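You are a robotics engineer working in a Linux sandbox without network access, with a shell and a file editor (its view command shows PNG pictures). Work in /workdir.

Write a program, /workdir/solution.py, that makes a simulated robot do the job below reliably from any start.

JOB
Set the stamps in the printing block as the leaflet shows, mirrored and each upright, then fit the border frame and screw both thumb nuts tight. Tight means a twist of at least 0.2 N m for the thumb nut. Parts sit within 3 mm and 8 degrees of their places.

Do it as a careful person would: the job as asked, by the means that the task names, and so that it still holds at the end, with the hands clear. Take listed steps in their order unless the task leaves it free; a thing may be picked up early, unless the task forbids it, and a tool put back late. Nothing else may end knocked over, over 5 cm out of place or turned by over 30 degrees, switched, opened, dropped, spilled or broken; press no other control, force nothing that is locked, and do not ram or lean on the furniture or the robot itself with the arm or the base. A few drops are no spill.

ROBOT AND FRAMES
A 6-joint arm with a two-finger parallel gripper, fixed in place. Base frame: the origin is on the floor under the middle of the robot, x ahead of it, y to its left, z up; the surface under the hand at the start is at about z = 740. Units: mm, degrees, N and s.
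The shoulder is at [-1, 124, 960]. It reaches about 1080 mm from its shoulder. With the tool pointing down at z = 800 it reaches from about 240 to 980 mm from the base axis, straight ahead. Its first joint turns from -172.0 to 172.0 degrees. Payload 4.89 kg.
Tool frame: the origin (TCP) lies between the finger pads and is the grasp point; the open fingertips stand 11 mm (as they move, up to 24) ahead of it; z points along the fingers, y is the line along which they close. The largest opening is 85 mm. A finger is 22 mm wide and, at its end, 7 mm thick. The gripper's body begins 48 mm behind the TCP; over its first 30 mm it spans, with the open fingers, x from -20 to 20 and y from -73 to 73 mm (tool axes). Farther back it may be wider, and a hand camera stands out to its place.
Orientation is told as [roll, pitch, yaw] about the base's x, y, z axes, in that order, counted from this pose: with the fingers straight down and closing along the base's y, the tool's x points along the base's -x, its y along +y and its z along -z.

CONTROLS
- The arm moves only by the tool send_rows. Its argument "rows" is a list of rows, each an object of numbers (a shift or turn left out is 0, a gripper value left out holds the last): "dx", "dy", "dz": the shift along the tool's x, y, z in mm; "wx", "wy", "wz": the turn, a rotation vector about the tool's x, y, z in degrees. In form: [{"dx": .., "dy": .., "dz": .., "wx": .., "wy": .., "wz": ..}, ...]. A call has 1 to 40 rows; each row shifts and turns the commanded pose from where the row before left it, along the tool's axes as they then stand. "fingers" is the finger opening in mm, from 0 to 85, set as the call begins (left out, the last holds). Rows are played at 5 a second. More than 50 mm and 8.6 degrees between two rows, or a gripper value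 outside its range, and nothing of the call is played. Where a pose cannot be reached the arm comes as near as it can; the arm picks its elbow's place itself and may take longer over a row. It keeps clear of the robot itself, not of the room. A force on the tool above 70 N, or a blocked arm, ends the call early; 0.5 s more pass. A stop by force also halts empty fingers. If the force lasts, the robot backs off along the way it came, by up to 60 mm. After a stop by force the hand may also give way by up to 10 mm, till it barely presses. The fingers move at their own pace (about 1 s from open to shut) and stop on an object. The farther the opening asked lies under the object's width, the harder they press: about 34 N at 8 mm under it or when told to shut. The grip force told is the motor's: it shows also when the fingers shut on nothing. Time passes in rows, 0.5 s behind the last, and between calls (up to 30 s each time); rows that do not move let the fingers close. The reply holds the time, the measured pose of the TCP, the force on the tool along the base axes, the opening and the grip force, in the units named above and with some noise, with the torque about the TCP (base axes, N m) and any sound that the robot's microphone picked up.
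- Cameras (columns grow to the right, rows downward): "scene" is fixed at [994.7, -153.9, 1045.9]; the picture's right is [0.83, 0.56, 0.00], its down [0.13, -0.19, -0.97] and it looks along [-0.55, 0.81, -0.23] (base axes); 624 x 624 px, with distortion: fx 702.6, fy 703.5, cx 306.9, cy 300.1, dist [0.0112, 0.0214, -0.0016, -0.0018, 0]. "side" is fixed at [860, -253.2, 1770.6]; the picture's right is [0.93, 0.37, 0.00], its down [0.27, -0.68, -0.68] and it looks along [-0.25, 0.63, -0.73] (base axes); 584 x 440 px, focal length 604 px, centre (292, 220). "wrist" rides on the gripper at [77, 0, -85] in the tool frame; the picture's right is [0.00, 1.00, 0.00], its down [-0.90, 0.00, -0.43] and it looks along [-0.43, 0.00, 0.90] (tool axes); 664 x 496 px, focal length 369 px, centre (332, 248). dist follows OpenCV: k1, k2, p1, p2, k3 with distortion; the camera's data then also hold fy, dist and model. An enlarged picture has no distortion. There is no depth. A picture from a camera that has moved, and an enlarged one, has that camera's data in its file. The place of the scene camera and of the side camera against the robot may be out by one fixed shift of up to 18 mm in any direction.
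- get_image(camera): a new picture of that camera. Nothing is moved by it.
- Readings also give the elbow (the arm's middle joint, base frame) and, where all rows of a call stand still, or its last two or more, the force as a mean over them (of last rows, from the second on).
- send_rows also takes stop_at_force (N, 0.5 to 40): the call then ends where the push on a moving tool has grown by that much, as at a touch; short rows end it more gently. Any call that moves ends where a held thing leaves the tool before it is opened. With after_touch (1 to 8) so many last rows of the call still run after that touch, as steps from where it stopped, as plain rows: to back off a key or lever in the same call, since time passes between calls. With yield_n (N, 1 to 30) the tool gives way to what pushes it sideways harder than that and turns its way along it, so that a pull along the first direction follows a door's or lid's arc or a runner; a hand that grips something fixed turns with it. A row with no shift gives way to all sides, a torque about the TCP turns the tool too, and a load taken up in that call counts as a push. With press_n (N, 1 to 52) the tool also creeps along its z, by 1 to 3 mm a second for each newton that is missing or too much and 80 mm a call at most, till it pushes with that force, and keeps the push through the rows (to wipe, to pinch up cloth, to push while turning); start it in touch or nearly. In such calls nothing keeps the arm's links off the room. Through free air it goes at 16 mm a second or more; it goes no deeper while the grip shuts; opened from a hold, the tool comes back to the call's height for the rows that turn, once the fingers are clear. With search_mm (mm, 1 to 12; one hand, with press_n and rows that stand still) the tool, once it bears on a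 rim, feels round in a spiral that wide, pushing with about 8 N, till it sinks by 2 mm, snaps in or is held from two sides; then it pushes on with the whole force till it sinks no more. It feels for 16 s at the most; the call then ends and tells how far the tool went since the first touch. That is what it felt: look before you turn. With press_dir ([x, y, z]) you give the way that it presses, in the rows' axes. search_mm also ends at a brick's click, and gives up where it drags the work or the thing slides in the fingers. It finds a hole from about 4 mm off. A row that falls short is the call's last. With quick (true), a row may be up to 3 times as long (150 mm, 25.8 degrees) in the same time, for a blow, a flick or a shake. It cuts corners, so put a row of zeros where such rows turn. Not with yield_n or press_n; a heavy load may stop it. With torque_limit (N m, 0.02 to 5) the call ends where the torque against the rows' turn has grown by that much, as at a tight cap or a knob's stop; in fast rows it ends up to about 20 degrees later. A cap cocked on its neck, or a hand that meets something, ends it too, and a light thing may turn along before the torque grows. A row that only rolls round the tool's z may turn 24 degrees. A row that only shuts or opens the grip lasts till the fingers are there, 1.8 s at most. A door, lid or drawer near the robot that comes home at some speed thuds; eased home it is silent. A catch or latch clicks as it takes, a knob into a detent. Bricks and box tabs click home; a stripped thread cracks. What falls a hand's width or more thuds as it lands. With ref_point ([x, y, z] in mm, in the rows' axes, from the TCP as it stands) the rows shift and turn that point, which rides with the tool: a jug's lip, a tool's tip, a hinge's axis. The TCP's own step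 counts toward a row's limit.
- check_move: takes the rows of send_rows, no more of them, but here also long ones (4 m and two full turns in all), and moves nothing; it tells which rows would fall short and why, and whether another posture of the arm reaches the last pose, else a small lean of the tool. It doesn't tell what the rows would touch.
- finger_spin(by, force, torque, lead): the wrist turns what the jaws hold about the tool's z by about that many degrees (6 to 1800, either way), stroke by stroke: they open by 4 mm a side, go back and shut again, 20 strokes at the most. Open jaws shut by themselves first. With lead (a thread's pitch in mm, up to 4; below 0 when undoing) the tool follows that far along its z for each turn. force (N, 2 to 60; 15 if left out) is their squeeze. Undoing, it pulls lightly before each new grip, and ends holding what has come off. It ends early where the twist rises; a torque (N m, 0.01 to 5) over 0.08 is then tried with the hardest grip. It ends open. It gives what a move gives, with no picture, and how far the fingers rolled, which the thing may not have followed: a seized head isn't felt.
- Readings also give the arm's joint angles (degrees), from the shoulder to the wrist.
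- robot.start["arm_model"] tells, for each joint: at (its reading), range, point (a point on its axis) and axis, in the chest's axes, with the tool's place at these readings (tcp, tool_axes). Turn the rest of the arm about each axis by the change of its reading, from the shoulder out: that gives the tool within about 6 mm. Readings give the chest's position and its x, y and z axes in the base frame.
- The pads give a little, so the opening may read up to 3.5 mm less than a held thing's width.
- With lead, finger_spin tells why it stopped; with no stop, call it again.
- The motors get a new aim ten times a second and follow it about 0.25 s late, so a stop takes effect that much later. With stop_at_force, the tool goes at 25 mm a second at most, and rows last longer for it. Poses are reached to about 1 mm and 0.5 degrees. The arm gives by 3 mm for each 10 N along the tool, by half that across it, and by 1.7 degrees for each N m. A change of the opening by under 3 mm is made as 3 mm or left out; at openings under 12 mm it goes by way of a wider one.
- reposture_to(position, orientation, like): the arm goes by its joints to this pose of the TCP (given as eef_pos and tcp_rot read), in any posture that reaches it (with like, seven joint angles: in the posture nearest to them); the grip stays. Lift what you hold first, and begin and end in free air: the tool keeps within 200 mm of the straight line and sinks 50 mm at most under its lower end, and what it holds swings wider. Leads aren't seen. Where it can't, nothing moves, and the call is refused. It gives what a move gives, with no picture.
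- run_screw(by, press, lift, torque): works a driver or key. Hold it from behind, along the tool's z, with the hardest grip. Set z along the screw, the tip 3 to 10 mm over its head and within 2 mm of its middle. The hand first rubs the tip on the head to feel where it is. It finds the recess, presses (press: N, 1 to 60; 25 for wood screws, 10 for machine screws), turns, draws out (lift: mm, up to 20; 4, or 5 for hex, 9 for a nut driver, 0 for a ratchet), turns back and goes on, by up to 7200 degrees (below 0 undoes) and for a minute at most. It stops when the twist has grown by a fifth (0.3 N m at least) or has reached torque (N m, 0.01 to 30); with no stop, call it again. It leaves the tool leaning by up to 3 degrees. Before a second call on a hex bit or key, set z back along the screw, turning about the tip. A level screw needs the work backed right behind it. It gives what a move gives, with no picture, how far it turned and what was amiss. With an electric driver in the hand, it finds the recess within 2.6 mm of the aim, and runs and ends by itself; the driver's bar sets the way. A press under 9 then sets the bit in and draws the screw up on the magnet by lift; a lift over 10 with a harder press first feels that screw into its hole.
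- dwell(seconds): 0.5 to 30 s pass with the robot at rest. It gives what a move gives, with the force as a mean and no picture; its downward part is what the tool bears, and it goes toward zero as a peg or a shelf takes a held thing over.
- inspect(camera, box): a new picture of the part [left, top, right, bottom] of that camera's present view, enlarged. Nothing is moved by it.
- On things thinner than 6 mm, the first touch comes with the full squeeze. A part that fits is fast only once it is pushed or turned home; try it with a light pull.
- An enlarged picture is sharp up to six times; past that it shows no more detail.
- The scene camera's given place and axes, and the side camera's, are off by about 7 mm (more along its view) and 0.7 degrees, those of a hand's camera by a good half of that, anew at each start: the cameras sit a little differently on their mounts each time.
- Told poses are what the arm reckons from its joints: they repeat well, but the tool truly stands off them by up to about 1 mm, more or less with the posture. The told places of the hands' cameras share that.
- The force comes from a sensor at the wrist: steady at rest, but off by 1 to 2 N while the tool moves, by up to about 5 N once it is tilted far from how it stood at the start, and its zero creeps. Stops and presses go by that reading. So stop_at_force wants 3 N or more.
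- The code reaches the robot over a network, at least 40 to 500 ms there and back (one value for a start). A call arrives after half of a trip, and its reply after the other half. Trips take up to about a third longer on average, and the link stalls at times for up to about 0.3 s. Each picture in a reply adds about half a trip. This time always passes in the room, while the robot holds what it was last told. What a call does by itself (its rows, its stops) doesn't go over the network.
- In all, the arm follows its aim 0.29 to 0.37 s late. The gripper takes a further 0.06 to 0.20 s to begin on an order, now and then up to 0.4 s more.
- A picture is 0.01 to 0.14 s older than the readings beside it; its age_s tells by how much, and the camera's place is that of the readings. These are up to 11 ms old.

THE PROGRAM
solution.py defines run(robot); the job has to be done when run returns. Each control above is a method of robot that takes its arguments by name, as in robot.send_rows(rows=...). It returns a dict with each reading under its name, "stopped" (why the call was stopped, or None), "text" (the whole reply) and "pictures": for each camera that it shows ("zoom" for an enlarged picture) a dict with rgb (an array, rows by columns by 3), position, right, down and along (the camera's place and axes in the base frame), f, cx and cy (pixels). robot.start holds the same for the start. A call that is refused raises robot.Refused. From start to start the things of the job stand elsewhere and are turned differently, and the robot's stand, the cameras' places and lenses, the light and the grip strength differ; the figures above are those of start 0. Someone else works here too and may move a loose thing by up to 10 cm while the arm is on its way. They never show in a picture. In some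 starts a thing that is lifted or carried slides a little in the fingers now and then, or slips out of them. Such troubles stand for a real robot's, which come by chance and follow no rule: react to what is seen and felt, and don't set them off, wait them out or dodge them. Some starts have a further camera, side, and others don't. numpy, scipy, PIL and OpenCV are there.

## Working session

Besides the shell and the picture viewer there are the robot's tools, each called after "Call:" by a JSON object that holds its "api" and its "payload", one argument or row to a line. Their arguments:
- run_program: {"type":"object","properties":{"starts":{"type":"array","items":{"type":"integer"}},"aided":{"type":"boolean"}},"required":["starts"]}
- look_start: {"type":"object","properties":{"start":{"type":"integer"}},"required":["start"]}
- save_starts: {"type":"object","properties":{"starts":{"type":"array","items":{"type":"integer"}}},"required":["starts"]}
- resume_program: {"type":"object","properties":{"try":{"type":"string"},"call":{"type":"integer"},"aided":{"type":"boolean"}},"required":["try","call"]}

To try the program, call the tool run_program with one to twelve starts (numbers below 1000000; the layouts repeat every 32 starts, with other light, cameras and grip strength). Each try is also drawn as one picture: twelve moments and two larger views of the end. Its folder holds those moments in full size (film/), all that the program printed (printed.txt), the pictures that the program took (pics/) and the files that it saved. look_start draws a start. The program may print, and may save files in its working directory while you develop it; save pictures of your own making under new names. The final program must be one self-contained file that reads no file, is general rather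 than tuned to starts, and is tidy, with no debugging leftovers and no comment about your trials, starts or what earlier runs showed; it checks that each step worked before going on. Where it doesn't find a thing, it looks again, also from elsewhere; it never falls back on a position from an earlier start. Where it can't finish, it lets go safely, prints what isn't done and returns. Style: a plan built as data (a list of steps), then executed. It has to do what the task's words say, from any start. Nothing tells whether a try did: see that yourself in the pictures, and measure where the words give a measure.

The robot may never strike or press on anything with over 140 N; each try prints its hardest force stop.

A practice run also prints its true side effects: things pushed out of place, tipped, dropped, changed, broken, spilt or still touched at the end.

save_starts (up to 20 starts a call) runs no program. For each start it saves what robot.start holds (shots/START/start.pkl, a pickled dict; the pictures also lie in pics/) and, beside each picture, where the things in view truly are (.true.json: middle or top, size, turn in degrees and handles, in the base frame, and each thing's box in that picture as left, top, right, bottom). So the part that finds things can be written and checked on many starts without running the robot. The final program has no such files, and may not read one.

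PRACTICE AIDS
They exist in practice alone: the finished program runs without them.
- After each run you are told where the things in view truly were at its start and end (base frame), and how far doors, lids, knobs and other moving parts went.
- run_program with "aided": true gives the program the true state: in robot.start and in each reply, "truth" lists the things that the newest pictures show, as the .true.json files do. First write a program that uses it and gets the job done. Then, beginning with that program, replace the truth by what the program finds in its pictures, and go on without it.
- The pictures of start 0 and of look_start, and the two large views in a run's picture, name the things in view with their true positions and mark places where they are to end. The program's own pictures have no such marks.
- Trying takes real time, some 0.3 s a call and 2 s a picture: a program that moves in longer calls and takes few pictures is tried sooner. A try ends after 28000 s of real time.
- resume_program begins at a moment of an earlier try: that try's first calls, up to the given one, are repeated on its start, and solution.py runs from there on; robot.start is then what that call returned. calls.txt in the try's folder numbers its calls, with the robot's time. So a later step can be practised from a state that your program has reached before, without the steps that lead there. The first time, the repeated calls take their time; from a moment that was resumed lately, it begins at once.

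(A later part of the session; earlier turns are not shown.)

```bash
cd /workdir; cat src/p1_geometry.py src/p2_fit.py
```

```text
"""Set the stamps in the printing block, fit the border frame and tighten both thumb nuts.

Units are mm, degrees and N. A pose is a 4 x 4 matrix in the base frame. Everything is found
with the wrist camera, by fitting the known shapes of the parts to the edges in its pictures.
"""
import collections
import contextlib
import functools
import itertools
import math
from dataclasses import dataclass, replace

import cv2
import numpy as np
from scipy import ndimage
from scipy.spatial.transform import Rotation

import time as _time  #DEV
_state = {"arm": None, "calls": 0}  #DEV
def tw(T): return np.r_[T[:3, 3], spin_of(T[:3, :3])]  #DEV
def note(*a):  #DEV
    f = lambda x: np.array2string(np.asarray(x), precision=1, suppress_small=True, max_line_width=200) if isinstance(x, np.ndarray) else f"{x:.2f}" if isinstance(x, float) else str(x)  #DEV
    t = _state["arm"].reading["time_s"] if _state["arm"] else 0  #DEV
    with open("log.txt", "a") as o: o.write(f"{t:.0f}s #{_state['calls']} " + " ".join(map(f, a)) + "\n")  #DEV
# ---------------------------------------------------------------- the job and its parts

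LEAFLET = ("ERA*UOY", "DETIVNI")  # rows seen from above, the block's yellow dot at bottom left
LETTERS = [letter for row in LEAFLET for letter in row]
TIGHT = 0.3  # N m, with a margin over the 0.2 asked

BLOCK_SIZE = (280.0, 120.0, 14.0)
POCKET_PITCH, POCKET_ROW, POCKET_SIDE, POCKET_DEPTH = 21.6, 20.0, 19.5, 8.0
DOT_AT, DOT_RADIUS = (-119.2, -42.0), 8.2
STUD_X, STUD_RADIUS, STUD_HEIGHT, THREAD_PITCH = 119.3, 3.0, 12.0, 1.25
STAMP_SIDE, STAMP_FOOT, STAMP_WOOD, STAMP_PLATE, STAMP_TOP = 18.0, -12.0, 10.9, 12.3, 13.5
NUT_KNURL, NUT_FACE, NUT_COLLAR, NUT_BORE, NUT_FOOT, NUT_TOP = 13.2, 12.5, 8.0, 3.3, -9.2, 10.0
WALL_X, WALL_Y, WALL_THICK, WALL_HEIGHT, FRAME_HEIGHT = 89.0, 50.9, 10.0, 15.3, 16.4
TAB_END, TAB_WIDTH, TAB_THICK, TAB_HOLE = 132.2, 27.6, 3.0, 4.15
SYMMETRY = {"O": 180, "I": 180, "*": 90, "frame": 180, "nut": 15}  # turns that change nothing
BOARD_SIZE = (700.0, 330.0, 8.0)
TABLE_HEIGHT = 740.0

#GLYPHS#

# ---------------------------------------------------------------- geometry

EX, EY, UP = np.eye(3)
POINTING_DOWN = np.diag([-1.0, 1.0, -1.0])


def unit(v):
    v = np.asarray(v, float)
    return v / np.maximum(np.linalg.norm(v, axis=-1, keepdims=True), 1e-12)


def wrap(angle):
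    return (angle + 180) % 360 - 180


def bearing(v):
    return math.degrees(math.atan2(v[1], v[0]))


def level(angle):
    """The level unit vector with this bearing."""
    return np.array([math.cos(math.radians(angle)), math.sin(math.radians(angle)), 0.0])


def angle_between(a, b):
    return math.degrees(math.atan2(np.linalg.norm(np.cross(a, b)), np.dot(a, b)))


def spin(vector):
    """The turn by a rotation vector in degrees."""
    return Rotation.from_rotvec(vector, degrees=True).as_matrix()


def spin_of(rotation):
    return Rotation.from_matrix(rotation).as_rotvec(degrees=True)


def swing(a, b):
    """The shortest turn that takes direction a to direction b."""
    return spin(unit(np.cross(a, b)) * angle_between(a, b))


def rigid(at=(0, 0, 0), rotation=np.eye(3)):
    pose = np.eye(4)
    pose[:3, :3], pose[:3, 3] = rotation, at
    return pose


def inverse(pose):
    return np.linalg.inv(pose)


def placed(pose, points):
    points = np.asarray(points)
    pose = pose.astype(np.result_type(points, np.float32), copy=False)
    return points @ pose[:3, :3].T + pose[:3, 3]


def shifted(pose, by):
    return rigid(pose[:3, 3] + by, pose[:3, :3])


def twisted(pose, twist, axes=np.eye(3)):
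    """The pose shifted by twist[:3] and turned about its origin by twist[3:]."""
    return rigid(pose[:3, 3] + axes @ twist[:3], spin(axes @ twist[3:]) @ pose[:3, :3])


def apart(a, b):
    """Distance and angle between two poses."""
    return np.linalg.norm(a[:3, 3] - b[:3, 3]), np.linalg.norm(spin_of(a[:3, :3].T @ b[:3, :3]))


def rectangle(half_x, half_y, x=0.0, y=0.0):
    return np.array([[-1, -1], [1, -1], [1, 1], [-1, 1]]) * [half_x, half_y] + [x, y]


def circle(radius, x=0.0, y=0.0, corners=24):
    angles = np.arange(corners) * 2 * np.pi / corners
    return np.c_[np.cos(angles), np.sin(angles)] * radius * (1 + 3.3 / corners ** 2) + [x, y]


def at_height(outline, z):
    return np.c_[outline, np.full(len(outline), z)]


def centred(stop, step):
    """Evenly spaced values from -stop to stop, with zero among them."""
    return np.linspace(-stop, stop, 2 * round(stop / step) + 1)


# ---------------------------------------------------------------- shapes

ANY, REDDER, YELLOWER, LIGHTER = np.zeros(3), unit([2, -1, -1]), unit([1, 1, -2]), unit([1, 1, 1])
EDGE = np.dtype([("at", float, 3), ("along", float, 3), ("faces", float, (2, 3)),
                 ("round", bool), ("tint", float, 3), ("relief", float)])


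def edge(a, b, step, faces=(UP, UP), is_round=False, tint=ANY, relief=0.0, trim=0.0):
    """Points on the edge a-b between two faces; tint is the change of colour towards its right."""
    length = np.linalg.norm(b - a)
    count = max(1, round((length - 2 * trim) / step))
    places = trim + (np.arange(count) + 0.5) / count * (length - 2 * trim)
    points = np.zeros(count, EDGE)
    points["at"], points["along"] = a + places[:, None] * unit(b - a), unit(b - a)
    points["faces"], points["round"], points["tint"], points["relief"] = faces, is_round, tint, relief
    return points


def marking(outline, z, step, outside=ANY, relief=0.0, trim=0.0):
    """The edge points of a figure on an upward face, its outline running anticlockwise."""
    ring = at_height(outline, z)
    return np.concatenate([edge(a, b, step, tint=outside, relief=relief, trim=trim)
                           for a, b in zip(ring, np.roll(ring, -1, 0))])


class Prism:
    """A convex outline, drawn out along z."""

    def __init__(self, outline, low, high):
        self.low, self.high = at_height(outline, low), at_height(outline, high)
        self.corners = np.vstack([self.low, self.high])
        self.sides = unit(np.cross(np.roll(self.low, -1, 0) - self.low, UP))
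        self.normals = np.vstack([self.sides, UP, -UP])
        self.offsets = np.r_[(self.sides * self.low).sum(1), high, -low]

    def edges(self, step, trim=0.0):
        is_round, parts = len(self.sides) > 4, []
        for k, side in enumerate(self.sides):
            following = (k + 1) % len(self.sides)
            parts.append(edge(self.high[k], self.high[following], step, (side, UP), trim=trim))
            parts.append(edge(self.low[k], self.low[following], step, (side, -UP), trim=trim))
            if np.linalg.norm(self.high[k] - self.low[k]) > 2 * trim + step / 2:
                parts.append(edge(self.low[k], self.high[k], step, (side, self.sides[k - 1]),
                                  is_round, trim=trim))
        return np.concatenate(parts)

    def hides(self, points, eye, grown):
        """Which points lie behind the prism, grown by so much, as seen from the eye."""
        depth = self.offsets + grown - points @ self.normals.T
        rate = (eye - points) @ self.normals.T
        crossing = depth / np.where(abs(rate) < 1e-9, 1e-9, rate)
        enters = np.where(rate <= -1e-9, crossing, 0).max(1)
        leaves = np.where(rate > -1e-9, crossing, 1).min(1)
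        return np.maximum(enters, 0) < np.minimum(leaves, 1)


class Shape:
    def __init__(self, solids, edges=()):
        self.solids = solids
        self.edges = np.concatenate(edges) if len(edges) else np.zeros(0, EDGE)
        self.corners = np.vstack([solid.corners for solid in solids])
        self.radius = np.linalg.norm(self.corners, axis=1).max()


def assembly(members):
    """One shape out of (shape, pose) pairs that all stand upright."""
    solids, edges = [], []
    for shape, pose in members:
        for solid in shape.solids:
            low, high = placed(pose, solid.low), placed(pose, solid.high)
            solids.append(Prism(high[:, :2], low[:, 2].mean(), high[:, 2].mean()))
        points = shape.edges[::1 + 2 * (shape.radius < 30)].copy()
        points["at"] = placed(pose, points["at"])
        for field in ("along", "faces"):
            points[field] = points[field] @ pose[:3, :3].T
        edges.append(points)
    return Shape(solids, edges)


def pocket_centre(row, column):
    return (column - 3) * POCKET_PITCH, POCKET_ROW * (1 - 2 * row)


def block_shape(plain=False):
    """Origin: the middle of the top face. A plain block has only its rim."""
    outline = rectangle(BLOCK_SIZE[0] / 2, BLOCK_SIZE[1] / 2)
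    slab = Prism(outline, -BLOCK_SIZE[2], 0)
    if plain:
        return Shape([slab], [marking(outline, 0, 5, unit(REDDER + YELLOWER), BLOCK_SIZE[2], trim=10)])
    studs = [Prism(circle(STUD_RADIUS, x, corners=8), 0, STUD_HEIGHT) for x in (-STUD_X, STUD_X)]
    rim = slab.edges(8, trim=10)
    pockets = [marking(rectangle(POCKET_SIDE / 2, POCKET_SIDE / 2, *pocket_centre(row, column)),
                       0, 5, LIGHTER, trim=2) for row in range(2) for column in range(7)]
    dot = marking(circle(DOT_RADIUS, *DOT_AT), 0, 3, -YELLOWER)
    return Shape([slab, *studs], [rim[rim["at"][:, 2] == 0], dot, *pockets])


def frame_shape():
    """Origin: the middle of the underside."""
    half, solids, edges = WALL_THICK / 2, [], []
    for sign in (-1, 1):
        solids += [Prism(rectangle(WALL_X + half, half, 0, sign * WALL_Y), 0, WALL_HEIGHT),
                   Prism(rectangle(half, WALL_Y + half, sign * WALL_X, 0), 0, WALL_HEIGHT)]
        tab = rectangle((TAB_END - WALL_X) / 2, TAB_WIDTH / 2, sign * (TAB_END + WALL_X) / 2)
        solids.append(Prism(tab, 0, TAB_THICK))
        edges += [marking(tab, TAB_THICK, 4, trim=3),
                  marking(circle(TAB_HOLE, sign * STUD_X, corners=12), TAB_THICK, 3)]
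        line = rectangle(WALL_X + sign * 2.5, WALL_Y + sign * 2.5)[::sign]
        edges.append(marking(line, FRAME_HEIGHT, 4, -REDDER, FRAME_HEIGHT - WALL_HEIGHT, trim=3))
    return Shape(solids, edges)


def board_shape():
    """Origin: the middle of the top face."""
    outline = rectangle(BOARD_SIZE[0] / 2, BOARD_SIZE[1] / 2)
    return Shape([Prism(outline, -BOARD_SIZE[2], 0)], [marking(outline, 0, 8, REDDER, BOARD_SIZE[2], 10)])


def glyph_outlines(letter):
    return [np.array(ring.split(), float).reshape(-1, 2) / 10 for ring in GLYPHS[letter].split("/")]


def stamp_shape(letter=None):
    """Origin: the middle of the body; z runs towards the letter and y towards the letter's head.

    Without a letter it is a plain box whose ends are alike.
    """
    outline = rectangle(STAMP_SIDE / 2, STAMP_SIDE / 2)
    body = Prism(outline, STAMP_FOOT, -STAMP_FOOT)
    if letter is None:
        return Shape([body], [Prism(outline, STAMP_FOOT + 0.3, -STAMP_FOOT - 0.3).edges(2, trim=1.5)])
    wood = Prism(outline, STAMP_FOOT + 1.2, STAMP_WOOD).edges(2, trim=1.5)
    return Shape([body], [wood[wood["at"][:, 2] < STAMP_WOOD - 0.01], marking(0.967 * outline, STAMP_PLATE, 2, trim=1.5),
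                          *[marking(ring, STAMP_TOP, 1.2, -REDDER, STAMP_TOP - STAMP_PLATE) for ring in glyph_outlines(letter)]])


def nut_shape():
    """Origin: where head and collar meet; z runs towards the head."""
    knurl, collar = Prism(circle(NUT_KNURL), 1, NUT_TOP - 1), Prism(circle(NUT_COLLAR), NUT_FOOT, 0)
    outline = knurl.edges(2.5)
    outline["round"] = True
    upper, lower = [np.concatenate([marking(circle(NUT_FACE), face, 2.5), marking(circle(NUT_BORE, corners=12), mouth, 2, LIGHTER)])
                    for face, mouth in ((NUT_TOP, NUT_TOP), (0, -NUT_FOOT))]
    for field in ("at", "along", "faces"):
        lower[field] *= [1, -1, -1]
    return Shape([knurl, Prism(circle(NUT_FACE), 0, NUT_TOP), collar], [outline, collar.edges(2.5), upper, lower])


def fingertip(opening):
    """How far the fingertips stand ahead of the TCP."""
    return float(np.interp(opening, [0, 18, 30, 50, 85], [24.3, 24.2, 23.5, 20.9, 11.0]))


def hand_shape(opening):
    """The palm and the fingers, in the tool frame."""
    tip, gap = fingertip(opening), opening / 2
    solids = [Prism(rectangle(20, 66), -80, -48)]
    for sign in (-1, 1):
        solids += [Prism(rectangle(11, 3.5, 0, sign * (gap + 3.5)), tip - 38, tip),
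                   Prism(rectangle(11, 7, 0, sign * (gap + 7)), tip - 38, tip - 6),
                   Prism(rectangle(20, 17, 0, sign * (gap + 17)), -48, tip - 38)]
    return Shape(solids)


HAND_BODY = Shape([Prism(rectangle(21, 16, 82.5), -121, -86), Prism(rectangle(12, 20, -46), -125, -85),
                   Prism(rectangle(38, 45), -125, -70), Prism(circle(42, corners=8), -200, -105)])
CAMERA_MOUNT = rigid((77, 0, -85), spin(EY * -25.49) @ spin(UP * 90))
BLOCK, BLOCK_RIM = block_shape(), block_shape(plain=True)
BOARD, FRAME, NUT = board_shape(), frame_shape(), nut_shape()
STAMPS = {letter: stamp_shape(letter) for letter in (None, *GLYPHS)}


@dataclass(eq=False)
class Thing:
    kind: str
    shape: Shape
    pose: np.ndarray
    letter: str = None
    studied: bool = False  # whether it has been looked at closely
    step: "Step" = None  # the step that fitted it; a loose thing has none
    seat: np.ndarray = None  # where it was fitted, in the block's frame

    @property
    def at(self):
        return self.pose[:3, 3]

    @property
    def axis(self):
        return self.pose[:3, 2]


# ---------------------------------------------------------------- fitting shapes to pictures

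COLOUR_UNIT = np.float32(1e-4)


class Lens:
    """Holds the pose of the true wrist camera in the frame of the told one."""
    error = np.eye(4)


class View:
    """A picture from the wrist camera."""

    def __init__(self, picture, lens, opening):
        self.told = rigid(picture["position"], np.array([picture[axis] for axis in ("right", "down", "along")]).T)
        self.lens, self.focal = lens, float(picture["f"])
        self.centre = np.float32([picture["cx"], picture["cy"]]) - 0.5
        self.size = np.array(picture["rgb"].shape[1::-1])
        logarithm = np.log(picture["rgb"].astype(np.float32) + 16)
        self.colour = (cv2.GaussianBlur(logarithm, (0, 0), 0.8) / COLOUR_UNIT).astype(np.uint16)
        self.tool = self.told @ inverse(CAMERA_MOUNT)
        self.hand = hand_shape(opening)

    @property
    def pose(self):
        return self.told @ self.lens.error

    @property
    def eye(self):
        return self.pose[:3, 3]

    def project(self, points):
        local = placed(inverse(self.pose), points)
        return local[..., :2] / np.maximum(local[..., 2:], 1e-3) * self.focal + self.centre

    def sample(self, points):
        """The logarithm of the colours seen at a grid of points."""
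        pixels = self.project(points).astype(np.float32)
        return cv2.remap(self.colour, pixels, None, cv2.INTER_LINEAR, borderMode=cv2.BORDER_REPLICATE) * COLOUR_UNIT

    def frames(self, points, border=4):
        pixels = self.project(points)
        return ((pixels > border) & (pixels < self.size - 1 - border)).all(-1)

    def shows(self, points, others=()):
        """Which points are in the picture and not behind the hand or other things."""
        seen, eye = self.frames(points), self.eye
        rays = unit(points - eye)
        for shape, pose in [(self.hand, self.tool)] + [(thing.shape, thing.pose) for thing in others]:
            ray = pose[:3, 3] - eye
            near = seen & (ray @ ray - (rays @ ray) ** 2 < (shape.radius + 2) ** 2)
            if near.any():
                seen[near] = ~hidden(shape, pose, points[near], eye, 0.8)
        return seen


def hidden(shape, pose, points, eye, grown):
    points, eye = placed(inverse(pose), points), placed(inverse(pose), eye)
    return np.any([solid.hides(points, eye, grown) for solid in shape.solids], 0)


def visible_edges(shape, pose, eye):
    """The shape's edge points that can be seen from the eye, in the shape's own frame."""
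    local_eye = placed(inverse(pose), eye)
    rays = unit(local_eye - shape.edges["at"])
    facing = np.einsum("nfi,ni->nf", shape.edges["faces"], rays)
    keep = np.where(shape.edges["round"], facing.prod(1) < 0, facing.max(1) > 0.1)
    points = shape.edges[keep].copy()
    flank_seen = (np.cross(points["along"], UP) * rays[keep]).sum(1) > 0
    points["at"] -= np.outer(points["relief"] * flank_seen, UP)
    return points[~hidden(shape, np.eye(4), points["at"], local_eye, -0.3)]


def measure_edges(view, shape, pose, others, reach):
    """For each edge point: its place, the way across it, and the offset and contrast of the edge seen."""
    points = visible_edges(shape, pose, view.eye)
    points = points[view.shows(placed(pose, points["at"]), others)] if len(points) else points
    at, along = placed(pose, points["at"]), points["along"] @ pose[:3, :3].T
    if not len(at):
        return at, along, np.zeros(0), np.zeros(0)
    across = unit(np.cross(along, view.eye - at))
    pixel = np.linalg.norm(view.eye - at, axis=1).mean() / view.focal
    reach = max(reach, 2.5 * pixel)
    step = max(0.7 * pixel, reach / 30)
    offsets = centred(reach + 2 * step, step)
    step = offsets[1] - offsets[0]
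    line = at[:, None] + offsets[:, None] * across[:, None]
    profile = np.mean([view.sample(line + k * max(0.2, pixel) * along[:, None]) for k in (-2, -1, 0, 1, 2)], 0)
    blur = max(1.0, reach / step / 12)
    slope = 3.2 * blur * ndimage.gaussian_filter1d(profile, blur, axis=1, order=1, mode="nearest")
    contrast = np.where(points["tint"].any(1)[:, None], np.einsum("nki,ni->nk", slope, points["tint"]),
                        np.linalg.norm(slope, axis=2))
    before, here, after = contrast[:, :-2], contrast[:, 1:-1], contrast[:, 2:]
    peaks = np.where((here > before) & (here >= after), np.maximum(here, 0), 0)
    best = (np.sqrt(peaks) * np.exp(-(offsets[1:-1] / reach) ** 2)).argmax(1)
    rows = np.arange(len(at))
    before, here, after = before[rows, best], here[rows, best], after[rows, best]
    fine = np.clip(0.5 * (after - before) / np.maximum(2 * here - before - after, 1e-6), -0.5, 0.5)
    return at, across, offsets[best + 1] + fine * step, peaks[rows, best]


FREE = (20, 20, 20, 20, 20, 20)
ASKEW = (3, 3, 3, 10, 10, 10)
RESTING = (20, 20, 0.1, 0.1, 0.1, 20)
LEVEL = (20, 20, 1e-3, 1e-4, 1e-4, 20)


def refine(shape, pose, views, reaches, freedom=FREE, others=(), axes=np.eye(3), calibrate=False):
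    """Moves the pose, within its freedom, till the shape's edges meet those in the views.

    Each view may be a little off by itself. With calibrate, the lens is fitted too.
    Returns the pose and the share of the edge points in view that found their edge.
    """
    lens, start, lens_start = views[0].lens, pose, views[0].lens.error
    play = (0.25, 0.25, 0.25, 0.02, 0.02, 0.02) if len(views) > 1 else (1e-3,) * 6
    spread = np.r_[freedom, (15, 15, 15, 1, 1, 1) if calibrate else (1e-4,) * 6, play * len(views)]
    x, share = np.zeros(len(spread)), 0.0
    for reach in reaches:
        slopes, offsets, weights = [], [], []
        for k, view in enumerate(views):
            own = slice(12 + 6 * k, 18 + 6 * k)
            at, across, offset, contrast = measure_edges(view, shape, twisted(pose, x[own]), others, reach)
            turning = np.radians(np.cross(at - pose[:3, 3], across))
            slope, camera = np.zeros((len(at), len(x))), view.pose[:3, :3]
            slope[:, :6] = np.c_[across @ axes, turning @ axes]
            slope[:, 6:12] = -np.c_[across @ camera, np.radians(np.cross(at - view.eye, across)) @ camera]
            slope[:, own] = np.c_[across, turning]
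            slopes.append(slope)
            offsets.append(offset)
            weights.append(np.clip(contrast / 0.04 - 0.6, 0, 1))
        slope, offset, weight = np.vstack(slopes), np.concatenate(offsets), np.concatenate(weights)
        if weight.sum() < 10:
            return pose, 0.0
        change = np.zeros(len(x))
        for scale in np.geomspace(reach / 2, max(0.15, reach / 6), 6):
            trust = weight / (1 + ((offset - slope @ change) / scale) ** 2) ** 2 / 0.3 ** 2
            change = np.linalg.solve(slope.T @ (trust[:, None] * slope) + np.diag(spread ** -2.0),
                                     slope.T @ (trust * offset) - x / spread ** 2)
        x += change
        pose = twisted(start, x[:6], axes)
        if calibrate:
            lens.error = twisted(lens_start, x[6:12], lens_start[:3, :3])
        share = float(np.mean(weight * np.exp(-((offset - slope @ change) / max(0.5, reach / 2)) ** 2)))
    return pose, share
```

```bash
cd /workdir; cat src/p3_find.py
```

```text
# ---------------------------------------------------------------- finding things

class Grid:
    """A level raster round a centre, its rows along y and its columns along x."""

    def __init__(self, centre, half, step):
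        self.step, self.corner = step, np.array(centre[:2]) - half
        self.xy = np.stack(np.meshgrid(*[np.float32(c + np.arange(0, 2 * half, step)) for c in self.corner]), -1)
        self.size = len(self.xy)

    def points(self, z):
        return np.dstack([self.xy, np.full(self.xy.shape[:2], z, np.float32)])

    def cells(self, points):
        """Row and column of each point."""
        index = np.clip(np.rint((points[..., :2] - self.corner) / self.step).astype(int), 0, self.size - 1)
        return index[..., 1], index[..., 0]

    def hull(self, points):
        """The points' convex hull, in sixteenths of a cell."""
        return cv2.convexHull(((points[:, :2] - self.corner) / self.step * 16).astype(np.int32))

    def covered(self, points, margin=0.0):
        """The cells within a margin of the points' convex hull."""
        hull = self.hull(points)
        mask = cv2.fillConvexPoly(np.zeros((self.size, self.size), np.uint8), hull, 1, shift=4)
        if margin:
            cv2.polylines(mask, [hull], True, 1, max(1, round(2 * margin / self.step)), shift=4)
        return mask > 0

    def seen_by(self, view, z):
        coarse = self.points(z)[::6, ::6]
        seen = view.shows(coarse.reshape(-1, 3)).reshape(coarse.shape[:2])
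        seen = ndimage.binary_erosion(seen, np.ones((3, 3)), border_value=1)
        return np.roll(seen.repeat(6, 0).repeat(6, 1), (-3, -3), (0, 1))[:self.size, :self.size]

    def mosaic(self, views, z):
        """The colours of the plane at this height, each from the view that sees it most steeply."""
        points = self.points(z)
        colour, best = np.zeros(points.shape, np.float32), np.zeros(points.shape[:2])
        for view in views:
            steepness = unit(view.eye - points)[..., 2] * self.seen_by(view, z)
            better = steepness > best
            colour[better], best[better] = view.sample(points)[better], steepness[better]
        return colour, best > 0


def redness(colour):
    return colour[..., 0] - colour[..., 1]


def yellowness(colour):
    return colour[..., 1] - colour[..., 2]


def best_matches(grid, feature, outline, rim, count=1):
    """Where a figure is strongest in the feature against the rim round it: (x, y, bearing) each."""
    patch = Grid((0, 0), grid.step * math.ceil((np.linalg.norm(outline, axis=1).max() + rim) / grid.step), grid.step)
    strength, bearings, found = np.full(feature.shape, -np.inf), np.zeros(feature.shape), []
    for angle in range(0, 180, 3):
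        corners = at_height(outline, 0) @ spin(UP * angle).T
        inside = patch.covered(corners)
        if rim < 10:
            inside = patch.covered(corners, 3) & ~ndimage.binary_erosion(inside)
        around = ndimage.binary_dilation(inside, iterations=round(rim / grid.step)) & ~inside
        kernel = (inside / inside.sum() - around / around.sum()).astype(np.float32)
        response = cv2.filter2D(feature.astype(np.float32), -1, kernel, borderType=cv2.BORDER_CONSTANT)
        bearings[response > strength] = angle
        strength = np.maximum(strength, response)
    for _ in range(count):
        cell = np.unravel_index(strength.argmax(), strength.shape)
        found.append((*grid.xy[cell], bearings[cell]))
        strength[np.linalg.norm(grid.xy - grid.xy[cell], axis=2) < 80] = -np.inf
    return found


def facing_views(views, point, count, half=0.0):
    """The views that show all within a distance of a point in most detail."""
    def detail(view):
        ray = view.eye - point
        return view.focal * ray[2] / (ray @ ray)
    return sorted((v for v in views if v.shows(point + at_height(circle(half, corners=6), 0)).all()), key=detail, reverse=True)[:count]


def dot_contrast(pose, views):
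    """How much yellower the place of the block's dot is than the opposite corner."""
    contrasts = []
    for sign in (1, -1):
        spots = placed(pose, at_height(sign * circle(DOT_RADIUS / 3, *DOT_AT), 0))
        seen = [yellowness(view.sample(spots[None])).mean() for view in facing_views(views, spots.mean(0), 3)]
        contrasts.append(np.median(seen) if seen else 0.3)
    return contrasts[0] - contrasts[1]


def find_block(views, centre, half, calibrate=False):
    """The block's pose and how well it fits."""
    z, lens = TABLE_HEIGHT + BOARD_SIZE[2] + BLOCK_SIZE[2], views[0].lens
    grid = Grid(centre, half, 4.0)
    colour, seen = grid.mosaic(views, z)
    greyness = np.clip((0.35 - redness(colour) - yellowness(colour)) / 0.2, -1, 1) * seen

    def best_fit(guesses, stages):
        fits, lens_error = [], lens.error
        for pose in guesses:
            lens.error = lens_error
            for shape, reaches in stages:
                if dot_contrast(pose, views) < -0.1:
                    pose = pose @ rigid(rotation=spin(UP * 180))
                pose, share = refine(shape, pose, views, reaches, (15, 15, 6, 4, 4, 5), calibrate=calibrate)
            fits.append((pose, share, lens.error))
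        pose, share, lens.error = max(fits, key=lambda fit: fit[1])
        return pose, share

    matches = best_matches(grid, greyness, rectangle(BLOCK_SIZE[0] / 2, BLOCK_SIZE[1] / 2), 25, 3)
    stages = [(BLOCK_RIM, (16, 12, 10, 8, 6, 4)), (BLOCK, (6, 4, 3, 2, 2)), (BLOCK, (3, 2, 1.2, 0.8, 0.8))]
    pose, _ = best_fit([rigid((x, y, z), spin(UP * angle)) for x, y, angle in matches], stages)
    return best_fit([pose @ rigid(EX * POCKET_PITCH * k) for k in range(-3, 4)], stages[2:])  # the pockets repeat


def find_board(views, grid, grey, others):
    """The pose of the pale board that the work lies on, its y pointing away from the robot."""
    z = TABLE_HEIGHT + BOARD_SIZE[2]
    colour, seen = grid.mosaic(views, z)
    red, yellow = redness(colour - grey), yellowness(colour - grey)
    wood = seen & (red > 0.14) & (yellow > 0.15) & (yellow < 0.55)
    paleness = np.clip(np.mean(np.percentile(red[wood], (20, 80))) - red, -0.06, 0.06) * wood
    x, y, angle = best_matches(grid, paleness, rectangle(BOARD_SIZE[0] / 2, BOARD_SIZE[1] / 2), 40)[0]
    pose = rigid((x, y, z), spin(UP * (angle if level(angle + 90)[:2] @ (x, y) > 0 else angle + 180)))
    pose, _ = refine(BOARD, pose, views, (20, 14, 10, 6), LEVEL, others)
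    return refine(BOARD, pose, views, (4, 3), LEVEL, others)


def find_frame(views, grid, allowed, z):
    """The frame's pose and how well it fits; z is the height that it lies at."""
    colour, seen = grid.mosaic(views, z + FRAME_HEIGHT)
    red = np.where(seen & allowed, redness(colour) - yellowness(colour) / 2, 0.1)
    fits = []
    for x, y, angle in best_matches(grid, red, rectangle(WALL_X, WALL_Y), 8, 2):
        pose = rigid((x, y, z), spin(UP * angle))
        fits.append(refine(FRAME, pose, views, (8, 6, 4, 3, 2, 1.2), (9, 9, 6, 3, 3, 4)))
    return max(fits, key=lambda fit: fit[1])


def find_cloth(views, grid, grey, z):
    """The cells that the yellow cloth covers: those that no view sees bare."""
    points, yellow, bare = grid.points(z), np.zeros(grid.xy.shape[:2]), np.zeros(grid.xy.shape[:2])
    for view in views:
        seen, is_yellow = grid.seen_by(view, z), yellowness(view.sample(points) - grey) > 0.55
        is_yellow = ndimage.binary_fill_holes(is_yellow & seen)
        yellow += is_yellow
        bare += seen & ~is_yellow
    size = round(36 / grid.step)
    disc = cv2.getStructuringElement(cv2.MORPH_ELLIPSE, (size, size))
    cloth = ndimage.binary_fill_holes((yellow > 0) & (bare <= yellow / 4))
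    return cv2.morphologyEx(cloth.astype(np.uint8), cv2.MORPH_OPEN, disc) > 0


def busy_spots(views, grid, allowed, known, z):
    """Places with edges that the known things don't explain, the plainest cases first."""
    points, maps = grid.points(z), []
    for view in views:
        steep = np.linalg.norm(grid.xy - np.float32(view.eye[:2]), axis=2) < 1.33 * (view.eye[2] - z)
        seen = grid.seen_by(view, z) & steep
        colour = cv2.GaussianBlur(view.sample(points), (0, 0), 0.7)
        edges = np.sqrt(sum((np.gradient(colour, axis=axis) ** 2).sum(2) for axis in (0, 1)))
        counted = seen & allowed
        for thing in known:
            for solid in thing.shape.solids:
                rays = placed(thing.pose, solid.corners) - view.eye
                shadow = view.eye + rays * (z - view.eye[2]) / rays[:, 2:]
                behind = grid.covered(shadow, 3)
                if thing.kind == "board":
                    behind &= ~ndimage.binary_erosion(behind, iterations=round(10 / grid.step))
                counted &= ~behind
        busy = cv2.GaussianBlur((np.clip(edges / 0.07 - 0.7, 0, 1) * counted).astype(np.float32), (0, 0), 7 / grid.step)
        maps.append(np.where(ndimage.minimum_filter(seen, round(16 / grid.step)), busy, np.inf)[::2, ::2].copy())
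    maps = np.array(maps)
    maps.sort(0)
    count = np.isfinite(maps).sum(0)
    busy = np.where(count > 0, np.take_along_axis(maps, (count // 3)[None], 0)[0], 0)
    peaks = (busy == ndimage.maximum_filter(busy, round(10 / grid.step))) & (busy > 0.03)
    return points[::2, ::2][peaks][np.argsort(-busy[peaks])].astype(float)


class EdgeMap:
    """How strongly edges of each of eight directions run through the part of a view round a point."""
    GRAIN = 0.75

    def __init__(self, view, centre, half):
        self.view, self.size = view, round(2 * half / self.GRAIN)
        self.zoom = np.linalg.norm(view.eye - centre) / view.focal / self.GRAIN
        self.corner = view.project(centre) * self.zoom - self.size / 2
        smooth = cv2.GaussianBlur(view.colour * COLOUR_UNIT, (0, 0), 0.5 / self.zoom)
        patch = cv2.warpAffine(smooth, np.c_[np.eye(2) * self.zoom, -self.corner], (self.size,) * 2,
                               borderMode=cv2.BORDER_REPLICATE)
        down, right = np.gradient(patch, axis=(0, 1))
        change = np.array([np.linalg.norm(down * math.cos(a) - right * math.sin(a), axis=2)
                           for a in np.arange(8) * np.pi / 8])
        across = np.maximum(change - np.roll(change, 4, 0), 0)
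        self.strength = ndimage.gaussian_filter(across / (across + 0.03), (0, 0.8, 0.8)).astype(np.float32)

    def support(self, shape, pose, shifts):
        """The mean edge strength along the shape's edges, for each shift of the pose."""
        points = visible_edges(shape, pose, self.view.eye)
        at = placed(pose, points["at"])
        pixels = self.view.project(at)
        runs = self.view.project(at + points["along"] @ pose[:3, :3].T) - pixels
        direction = np.rint(np.arctan2(runs[:, 1], runs[:, 0]) * 8 / np.pi).astype(int) % 8
        moves = self.view.project(pose[:3, 3] + shifts) - self.view.project(pose[:3, 3])
        cells = ((pixels * self.zoom - self.corner + 0.5).astype(np.float32)
                 + (moves * self.zoom).astype(np.float32)[:, None]).astype(np.int32).clip(0, self.size - 1)
        return self.strength[direction, cells[..., 1], cells[..., 0]].mean(1)


def attitudes(kind, askew):
    """Groups of turns in which a loose part may rest: flat on a face, or leaning in any way."""
    def turns(tilts, bearings, rolls=(0,)):
        return [Rotation.from_euler("ZYZ", angles, degrees=True).as_matrix()
                for angles in itertools.product(bearings, tilts, rolls)]
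    if kind == "nut" and askew:
        return [turns([tilt], range(0, 360, 20)) for tilt in (18, 36, 54, 72, 108, 126, 144, 162)]
    if kind == "nut":
        return [turns([0], [0]), turns([180], [0]), turns([90], range(0, 360, 12))]
    if askew:
        return [turns([tilt], range(0, 360, step), range(0, 90, 15))
                for tilt, step in ((16, 45), (34, 30), (54, 20), (72, 18), (90, 18))]
    return [turns([0], range(0, 90, 6)), turns([90], range(0, 180, 6))]


def search_part(kind, views, centre, reach, floors, others, askew):
    """Fits of a stamp's body or a nut near the centre, one for each way of resting on the floors."""
    shape = NUT if kind == "nut" else STAMPS[None]
    maps = [EdgeMap(view, centre, reach + 35) for view in views]
    steps = centred(reach, 2.0 if askew else 1.5)
    heights = np.arange(min(floors), max(floors) + 5, 3) if askew else floors
    fits = []
    for group, levels in itertools.product(attitudes(kind, askew), [heights] if askew else [[z] for z in heights]):
        shifts, guesses = np.array(list(itertools.product(steps, steps, np.subtract(levels, levels[0])))), []
        for rotation in group:
            pose = rigid((*centre[:2], levels[0] - (shape.corners @ rotation[2]).min()), rotation)
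            support = sum(edge_map.support(shape, pose, shifts) for edge_map in maps)
            guesses.append((support.max(), shifted(pose, shifts[support.argmax()])))
        pose = max(guesses, key=lambda guess: guess[0])[1]
        fits.append(refine(shape, pose, views, (2.5, 2, 1.5, 1), ASKEW if askew else RESTING, others))
    fits.sort(key=lambda fit: -fit[1])
    return [Thing(kind, shape, pose) for pose, share in fits[:3] if share > max(0.3, fits[0][1] - 0.25)]


def settle_fit(part, views, others):
    """Reads a stamp's letter, lets the part lean if that fits far better, and returns how well it fits."""
    def fitted(reaches, freedom):
        trial = replace(part, pose=refine(part.shape, part.pose, views, reaches, freedom, others)[0])
        if part.kind == "stamp":
            read_stamp(trial, views, others)
        trial.pose, share = refine(trial.shape, trial.pose, views, (1.5, 1, 1), freedom, others)
        return trial, share + 0.1 * bool(trial.letter)

    part_flat, share = fitted((1.5,), RESTING)
    part.letter, part.shape, part.pose = part_flat.letter, part_flat.shape, part_flat.pose
    leaning, leaning_share = fitted((3, 2.5, 2, 1.5), ASKEW)
    if leaning_share > share + 0.08:
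        part.letter, part.shape, part.pose, share = leaning.letter, leaning.shape, leaning.pose, leaning_share - 0.08
    shown = [view.shows(placed(part.pose, visible_edges(part.shape, part.pose, view.eye)["at"]), others).mean()
             for view in views]
    return share * min(1.0, np.mean(shown) / 0.6)


def has_its_colour(part, views, grey):
    """Whether a nut looks like brass, or a stamp like wood."""
    inside = placed(part.pose, [np.vstack([0.4 * part.shape.corners, 0.8 * part.shape.corners])])
    colour = np.concatenate([view.sample(inside)[0] for view in views]) - grey
    yellow, warm = np.median(yellowness(colour)), np.percentile(redness(colour) + yellowness(colour), 60)
    return yellow > 0.45 if part.kind == "nut" else bool(part.letter) or (yellow < 0.6 and warm > 0.3)


FACE = Grid((0, 0), 10.0, 0.25)


@functools.cache
def glyph_picture(letter, quarters):
    """A letter turned by so many quarter turns, as it shows on the raster FACE."""
    rings = [np.rint((ring @ spin(UP * 90 * quarters)[:2, :2].T - FACE.corner) / FACE.step * 16).astype(np.int32)
             for ring in glyph_outlines(letter)]
    picture = cv2.fillPoly(np.zeros((FACE.size,) * 2, np.float32), rings, 1.0, shift=4)
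    return cv2.GaussianBlur(picture, (0, 0), 1.2)[7:-6, 7:-6]


def read_stamp(stamp, views, others):
    """Finds the stamp's letter and turns its frame to match. A blank end tells where the letter isn't."""
    readings = []
    for end in (stamp.pose, stamp.pose @ rigid(rotation=spin(EX * 180))):
        face, scores, weights = placed(end, FACE.points(STAMP_TOP - 0.6)), [], []
        for view in views:
            facing = unit(view.eye - face[40, 40]) @ end[:3, 2]
            if facing > 0.3 and view.shows(face[20:61:20, 20:61:20].reshape(-1, 3), others).all():
                red = redness(view.sample(face))
                inked = np.clip((np.percentile(red[12:-12, 12:-12], 90) - np.percentile(red, 15)) / 0.15 - 1, 0, 1)
                scores.append([[inked * cv2.matchTemplate(red, glyph_picture(letter, quarters), cv2.TM_CCOEFF_NORMED).max()
                                for quarters in range(4)] for letter in GLYPHS])
                weights.append(facing ** 2)
        readings.append((end, np.average(scores, 0, weights) if scores else np.full((1, 1), 0.35)))
    end, scores = max(readings, key=lambda reading: reading[1].max())
    index, quarters = np.unravel_index(scores.argmax(), scores.shape)
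    stamp.letter = list(GLYPHS)[index] if scores.max() > 0.7 else None
    stamp.shape, stamp.pose = STAMPS[stamp.letter], end @ rigid(rotation=spin(UP * 90 * quarters))
```

```bash
cd /workdir; cat src/p4_arm.py
```

```text
# ---------------------------------------------------------------- the room and the arm

class Trouble(Exception):
    """A step went otherwise than planned; it may be tried again."""


class NoWay(Trouble):
    """The hand can't be brought to a place; it hasn't moved."""


def surface_points(shape, step):
    """Points spread over the faces of a shape."""
    points = []
    for solid in shape.solids:
        low, high = solid.corners.min(0), solid.corners.max(0)
        axes = [np.linspace(a, b, 2 + int((b - a) / step)) for a, b in zip(low, high)]
        lattice = np.stack(np.meshgrid(*axes), -1).reshape(-1, 3)
        depth = (solid.offsets - lattice @ solid.normals.T).min(1)
        points.append(lattice[(depth > -1) & (depth < step / 2)])
    return np.vstack(points)


@functools.cache
def finger_points(opening):
    return surface_points(hand_shape(opening), 4.5)


BODY_POINTS = surface_points(HAND_BODY, 10)
BALL = unit([p for p in itertools.product((-1, 0, 1), (-1, 0, 1), (-1, 0)) if any(p)])


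class Linkage:
    """The arm's geometry, for the posture that it starts in."""

    def __init__(self, start):
        model, chest = start["arm_model"], np.array(start["chest position"])
        joints, axes = np.array(model["point"]) + chest, np.array(model["axis"])
        tcp, ahead, across = np.array(model["tcp"]) + chest, np.array(model["tool_axes"][2]), unit(axes[1])
        self.base, self.hand = joints[0], (tcp - joints[5]) @ ahead
        wrist = tcp - self.hand * ahead
        self.offset, self.link = (wrist - self.base) @ across, (joints[4] - wrist) @ axes[5]
        self.upper, self.fore = [np.linalg.norm(np.cross(joints[b] - joints[a], across)) for a, b in ((1, 3), (3, 4))]
        self.wariness = 0.0  # grows each time the arm falls short of a pose

    def radius(self, point):
        return math.hypot(*(point - self.base)[:2])

    def wrist(self, at, ahead):
        """The wrist's centre, the normal of the arm's plane and the axis of the fifth joint."""
        centre = at - self.hand * ahead
        aside = math.degrees(math.asin(min(1, self.offset / self.radius(centre))))
        across = level(bearing(centre - self.base) - aside + 90)
        return centre, across, unit(np.cross(across, ahead))

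    def roll(self, pose):
        """The angle of the last joint."""
        fifth = self.wrist(pose[:3, 3], pose[:3, 2])[2]
        return math.degrees(math.atan2(-fifth @ pose[:3, 1], fifth @ pose[:3, 0]))

    def pose(self, at, ahead, roll):
        x = spin(ahead * roll) @ self.wrist(at, ahead)[2]
        return rigid(at, np.array([x, np.cross(ahead, x), ahead]).T)

    def leeway(self, pose):
        """Roughly how many millimetres the pose lies within the arm's reach, clear of the robot's body."""
        at, ahead = pose[:3, 3], pose[:3, 2]
        centre, across, fifth = self.wrist(at, ahead)
        to_fourth = centre + self.link * fifth - self.offset * across - self.base
        span = np.linalg.norm(to_fourth)
        bend = math.acos(np.clip((self.upper ** 2 + span ** 2 - self.fore ** 2) / (2 * self.upper * span), -1, 1))
        lean = angle_between(to_fourth, UP) - math.degrees(bend)
        least_lean = np.interp(bearing(at - self.base), (30, 60, 85, 110, 140), (-22, -17, -14, -7, 2))
        inner = min(self.radius(centre) - 280, self.radius(at) - 280, 5 * (lean - least_lean))
        return min(self.upper + self.fore - 4 - span, inner - self.wariness,
                   2 * (171 - abs(self.roll(pose))), 200 * (0.85 - abs(across @ ahead)))

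    def points(self, pose):
        """Points on the undersides of the wrist's housings."""
        centre, across, fifth = self.wrist(pose[:3, 3], pose[:3, 2])
        fourth = centre + self.link * fifth
        middles = [centre, centre - 20 * fifth, fourth, fourth - self.offset * across / 2, fourth - self.offset * across]
        return (np.array(middles)[:, None] + 55 * BALL).reshape(-1, 3)


class Room:
    """What stands round the work, as a map of heights that the hand has to stay above."""
    FREE_BEYOND_BOARD, LEAFLET_HALF, LEAFLET_SLOPE, CLOTH_HEIGHT = 180, 235, 1.9, 115

    def __init__(self, board):
        self.board, self.grid = board, Grid(board[:3, 3], 680, 1.0)
        self.table = board[2, 3] - BOARD_SIZE[2]
        x, y = self.on_board(self.grid.points(0))
        behind = (y - BOARD_SIZE[1] / 2 - 4) * (abs(x) < self.LEAFLET_HALF)
        self.fixed = (self.floor(self.grid.points(0)) + np.clip(behind * self.LEAFLET_SLOPE, 0, 280)).astype(np.float32)
        self.fixed[np.maximum(abs(x) - BOARD_SIZE[0] / 2, y - BOARD_SIZE[1] / 2) > self.FREE_BEYOND_BOARD] = 3000
        self.cloth = np.zeros(self.fixed.shape, bool)
        self.furnish([])

    def on_board(self, points):
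        local = placed(inverse(self.board), points)
        return local[..., 0], local[..., 1]

    def beyond_board(self, points):
        x, y = self.on_board(points)
        return np.maximum(abs(x) - BOARD_SIZE[0] / 2, abs(y) - BOARD_SIZE[1] / 2)

    def floor(self, points):
        return np.where(self.beyond_board(points) < 0, self.board[2, 3], self.table)

    def is_open(self, points, margin):
        """Which points lie on the board or within a margin round it, and not under the leaflet."""
        x, y = self.on_board(points)
        return (self.beyond_board(points) < margin) & ((abs(x) > self.LEAFLET_HALF - 20) | (y < BOARD_SIZE[1] / 2 + 5))

    def furnish(self, things):
        """Draws the cloth and these things into the map."""
        inward = cv2.distanceTransform(self.cloth.astype(np.uint8), cv2.DIST_L2, 5)
        heights = np.maximum(self.fixed, np.float32(self.table) + np.minimum(1.3 * inward, self.CLOTH_HEIGHT))
        drawn = np.zeros_like(heights)
        tops = []
        for thing in things:
            for solid in thing.shape.solids:
                corners = placed(thing.pose, solid.corners)
                tops += [(corners[:, 2].max() + 1.5, corners)] if thing.kind != "block" or len(corners) > 8 else []
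            if thing.kind == "block":
                for x in np.arange(-6.5, 7) * BLOCK_SIZE[0] / 14:
                    strip = placed(thing.pose, at_height(rectangle(BLOCK_SIZE[0] / 28, BLOCK_SIZE[1] / 2, x), 0))
                    tops.append((strip[:, 2].max(), strip))
        for top, corners in sorted(tops, key=lambda item: item[0]):
            cv2.fillConvexPoly(drawn, self.grid.hull(corners), float(top), shift=4)
        heights = np.maximum(heights, drawn)
        self.heights = {margin: cv2.dilate(heights, cv2.getStructuringElement(cv2.MORPH_ELLIPSE, (2 * margin + 1,) * 2))
                        for margin in (0, 2, 4, 10)}

    def free_spots(self, base, near, count=8):
        """Flat places within easy reach to set a part down on, the roomiest near this point first."""
        bare = self.heights[0] < self.floor(self.grid.points(0)) + 1
        space = cv2.distanceTransform(bare.astype(np.uint8), cv2.DIST_L2, 5)[::10, ::10]
        points = self.grid.points(0)[::10, ::10].astype(float)
        points[..., 2], beyond = self.floor(points), self.beyond_board(points)
        radius = np.linalg.norm((points - base)[..., :2], axis=2)
        costs = (np.maximum(65 - space, 0) / 2 + np.maximum(abs(radius - 620) - 140, 0) / 10
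                 + np.linalg.norm(points - near, axis=2) / 60)
        costs[(abs(beyond) < 28) | (beyond > 75) | (space < 30)] = np.inf
        spots = []
        while len(spots) < count and np.isfinite(costs.min()):
            cell = np.unravel_index(costs.argmin(), costs.shape)
            spots.append((costs[cell], points[cell]))
            costs[np.linalg.norm(points - points[cell], axis=2) < 45] = np.inf
        return spots

    def depth(self, points, margin):
        """How far the deepest point lies under the map, when all in it is widened by a margin."""
        return float((self.heights[margin][self.grid.cells(points)] - points[:, 2]).max())


class Arm:
    """Moves the hand and takes pictures with it."""

    def __init__(self, robot):
        self.robot, self.reading, self.linkage = robot, robot.start, Linkage(robot.start)
        self.aim, self.room = self.pose, None
        picture = robot.start["pictures"]["wrist"]
        self.lens, self.focal, self.picture_size = Lens(), picture["f"], np.array(picture["rgb"].shape[1::-1])
        self.load = np.zeros((0, 3))  # points of what is held, in the tool frame

    @property
    def pose(self):
        turn = Rotation.from_euler("xyz", self.reading["tcp_rot"], degrees=True).as_matrix()
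        return rigid(self.reading["eef_pos"], turn @ POINTING_DOWN)

    @property
    def opening(self):
        return self.reading["width"]

    def follow(self, poses, **options):
        """Sends the hand through these poses, a row each. Tells whether it got to the end."""
        for first in range(0, len(poses), 40):
            rows = []
            for pose in poses[first:first + 40]:
                step = inverse(self.aim) @ pose
                rows.append(dict(zip(("dx", "dy", "dz", "wx", "wy", "wz"), map(float, [*step[:3, 3], *spin_of(step[:3, :3])]))))
                self.aim = pose
            self.reading = self.robot.send_rows(rows=rows, **options)
            distance, angle = apart(self.pose, self.aim)
            if self.reading["stopped"] or distance > 6 or angle > 3:
                self.aim = self.pose
                return False
        return True

    def line(self, start, end, step):
        """Poses along a straight line, with the last joint kept within its range."""
        rolls = [self.linkage.roll(pose) for pose in (start, end)]
        distance, tilt = apart(start, end)[0], angle_between(start[:3, 2], end[:3, 2])
        sweep = wrap(bearing(end[:3, 3] - self.linkage.base) - bearing(start[:3, 3] - self.linkage.base))
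        count = max(1, math.ceil(distance / step), math.ceil(math.hypot(rolls[1] - rolls[0] - sweep, tilt) / 7))
        while True:
            poses = [self.linkage.pose(start[:3, 3] * (1 - t) + end[:3, 3] * t, unit(start[:3, 2] * (1 - t) + end[:3, 2] * t),
                                       rolls[0] * (1 - t) + rolls[1] * t) for t in np.linspace(0, 1, count + 1)]
            if all(apart(a, b)[1] < 8.4 for a, b in zip(poses, poses[1:])):
                return poses[1:]
            count += 1 + count // 8

    def shortfall(self, pose, opening):
        """How far the hand must rise from this pose to be well clear of everything."""
        if self.room is None:
            return 0.0
        hand = placed(pose, np.vstack([finger_points(round(opening)), BODY_POINTS, self.load]))
        return self.room.depth(np.vstack([hand, self.linkage.points(pose)]), 10) + 15

    def route(self, goal, opening):
        """Rows to the goal: up, across above everything and down; by way of open space if need be."""
        ways, least = [[self.aim, goal]], min(0.0, self.linkage.leeway(self.aim) - 1)
        if self.room:
            hub = self.linkage.base + 560 * level(bearing(self.room.board[:3, 3] - self.linkage.base))
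            ways.append([self.aim, *[self.linkage.pose(hub, end[:3, 2], self.linkage.roll(end)) for end in ways[0]], goal])
        for way in ways:
            height = min(self.aim[2, 3], goal[2, 3])
            for _ in range(4):
                stops = [shifted(pose, UP * (height - pose[2, 3] if 0 < k < len(way) - 1 else max(0, height - pose[2, 3])))
                         for k, pose in enumerate(way)]
                across = [stops[0]] + [pose for a, b in zip(stops, stops[1:]) for pose in self.line(a, b, 45)]
                lacking = [(self.shortfall(pose, opening), pose[2, 3]) for pose in across]
                needed = max([z + lack for lack, z in lacking if lack > 0], default=None)
                if needed is None and min(map(self.linkage.leeway, across)) > least:
                    rise, sink = [self.line(a, b, 30) + [b] if apart(a, b)[0] > 0.1 else []
                                  for a, b in ((self.aim, stops[0]), (stops[-1], goal))]
                    return rise + across[1:] + [stops[-1]] + sink
                if needed is None or needed > self.room.table + 380:
                    break
                height = needed + 3
        raise NoWay("there is no clear way for the hand")

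    def travel(self, goal, fingers=None):
        options = {} if fingers is None else {"fingers": float(fingers)}
        if not self.follow(self.route(goal, max(self.opening, fingers or 0)) + [goal], **options):
            if not self.reading["stopped"]:
                self.linkage.wariness += 15
            raise Trouble(f"the hand stopped on its way ({self.reading['stopped'] or 'out of reach'})")

    def settle(self, goal):
        """A short move that ends within half a millimetre of the goal, as a rule."""
        self.follow(self.line(self.aim, goal, 10) + [goal])
        for _ in range(3):
            distance, angle = apart(self.pose, goal)
            if distance < 0.55 and angle < 0.5:
                break
            error = goal[:3, 3] - self.pose[:3, 3], spin_of(goal[:3, :3] @ self.pose[:3, :3].T) * (angle >= 0.5)
            self.follow([twisted(self.aim, 0.8 * np.concatenate(error))] * 2)
        self.aim = goal

    def feel(self, by, step=1.2, force=4.0):
        """Moves slowly by this shift. Tells whether the hand touched something on the way."""
        return not self.follow(self.line(self.aim, shifted(self.aim, by), step), stop_at_force=force)

    def back_off(self, by):
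        """Moves out into free air by this shift."""
        start = shifted(self.aim, unit(by) * min(12.0, np.linalg.norm(by) / 2))
        self.follow(self.line(self.aim, start, 3) + self.line(start, shifted(self.aim, by), 10))
        self.aim = self.pose

    def as_read(self, pose, view):
        """A tool pose worked out from the latest view, in terms of the arm's own readings."""
        return self.pose @ inverse(view.tool) @ pose

    def grip(self, opening):
        self.follow([self.aim] * 3, fingers=float(opening))

    def spin_fingers(self, **options):
        self.reading = self.robot.finger_spin(**options)
        self.aim = self.pose

    def view(self, box=None):
        """A picture, enlarged to a box if one is given."""
        if box is None:
            picture = self.robot.get_image(camera="wrist")["pictures"]["wrist"]
        else:
            picture = self.robot.inspect(camera="wrist", box=[float(side) for side in box])["pictures"]["zoom"]
        return View(picture, self.lens, self.opening)

    def pixel(self, pose, point):
        """Where a point shows with the hand at a pose, and the pixels there to a millimetre."""
        local = placed(inverse(pose @ CAMERA_MOUNT @ self.lens.error), point)
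        scale = self.focal / max(local[2], 1e-3)
        return local[:2] * scale + self.picture_size / 2, scale

    def close_up(self, point, half):
        """An enlarged picture of all within a distance of the point."""
        centre, scale = self.pixel(self.pose, point)
        extent = self.picture_size / 2 / np.clip(self.picture_size[1] / 2 / (half * scale), 1, 6)
        centre = np.clip(centre, extent, self.picture_size - extent)
        return self.view([*(centre - extent), *(centre + extent)])

    def face(self, point, offset, heading=None):
        """Brings the camera to the point plus the offset, or as near as it gets, with the point in view.

        Without a heading the hand turns as little as it can.
        """
        inward = unit((self.linkage.base - point) * [1, 1, 0])
        leans = [np.eye(3)] + [spin(level(way) * tilt) for tilt in (18, 36) for way in range(0, 360, 45)]
        turns = [self.aim[:3, :3]] + [lean @ spin(UP * yaw) @ POINTING_DOWN for lean in leans for yaw in range(0, 360, 15)]
        wanted = self.aim[:3, :3] if heading is None else spin(UP * heading) @ POINTING_DOWN
        for retreat in (0, 40, 80, 130, 200):
            eye, choices = point + offset + retreat * (inward + UP / 3), []
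            for turn in turns:
                pose = rigid(eye - turn @ CAMERA_MOUNT[:3, 3], turn)
                miss = abs(self.pixel(pose, point)[0] / self.picture_size - (0.5, 0.33)) / (0.36, 0.2)
                if miss.max() < 1:
                    effort = abs(self.linkage.roll(pose) - self.linkage.roll(self.aim)) * (heading is None)
                    choices.append((effort + 2 * angle_between(turn[:, 2], -UP) + apart(pose, rigid(rotation=wanted))[1], pose))
            for _, pose in sorted(choices, key=lambda choice: choice[0]):
                if self.linkage.leeway(pose) > 10 and self.shortfall(pose, self.opening) <= 0:
                    with contextlib.suppress(NoWay):
                        return self.travel(pose)
        raise NoWay("the camera can't get a view there")
```

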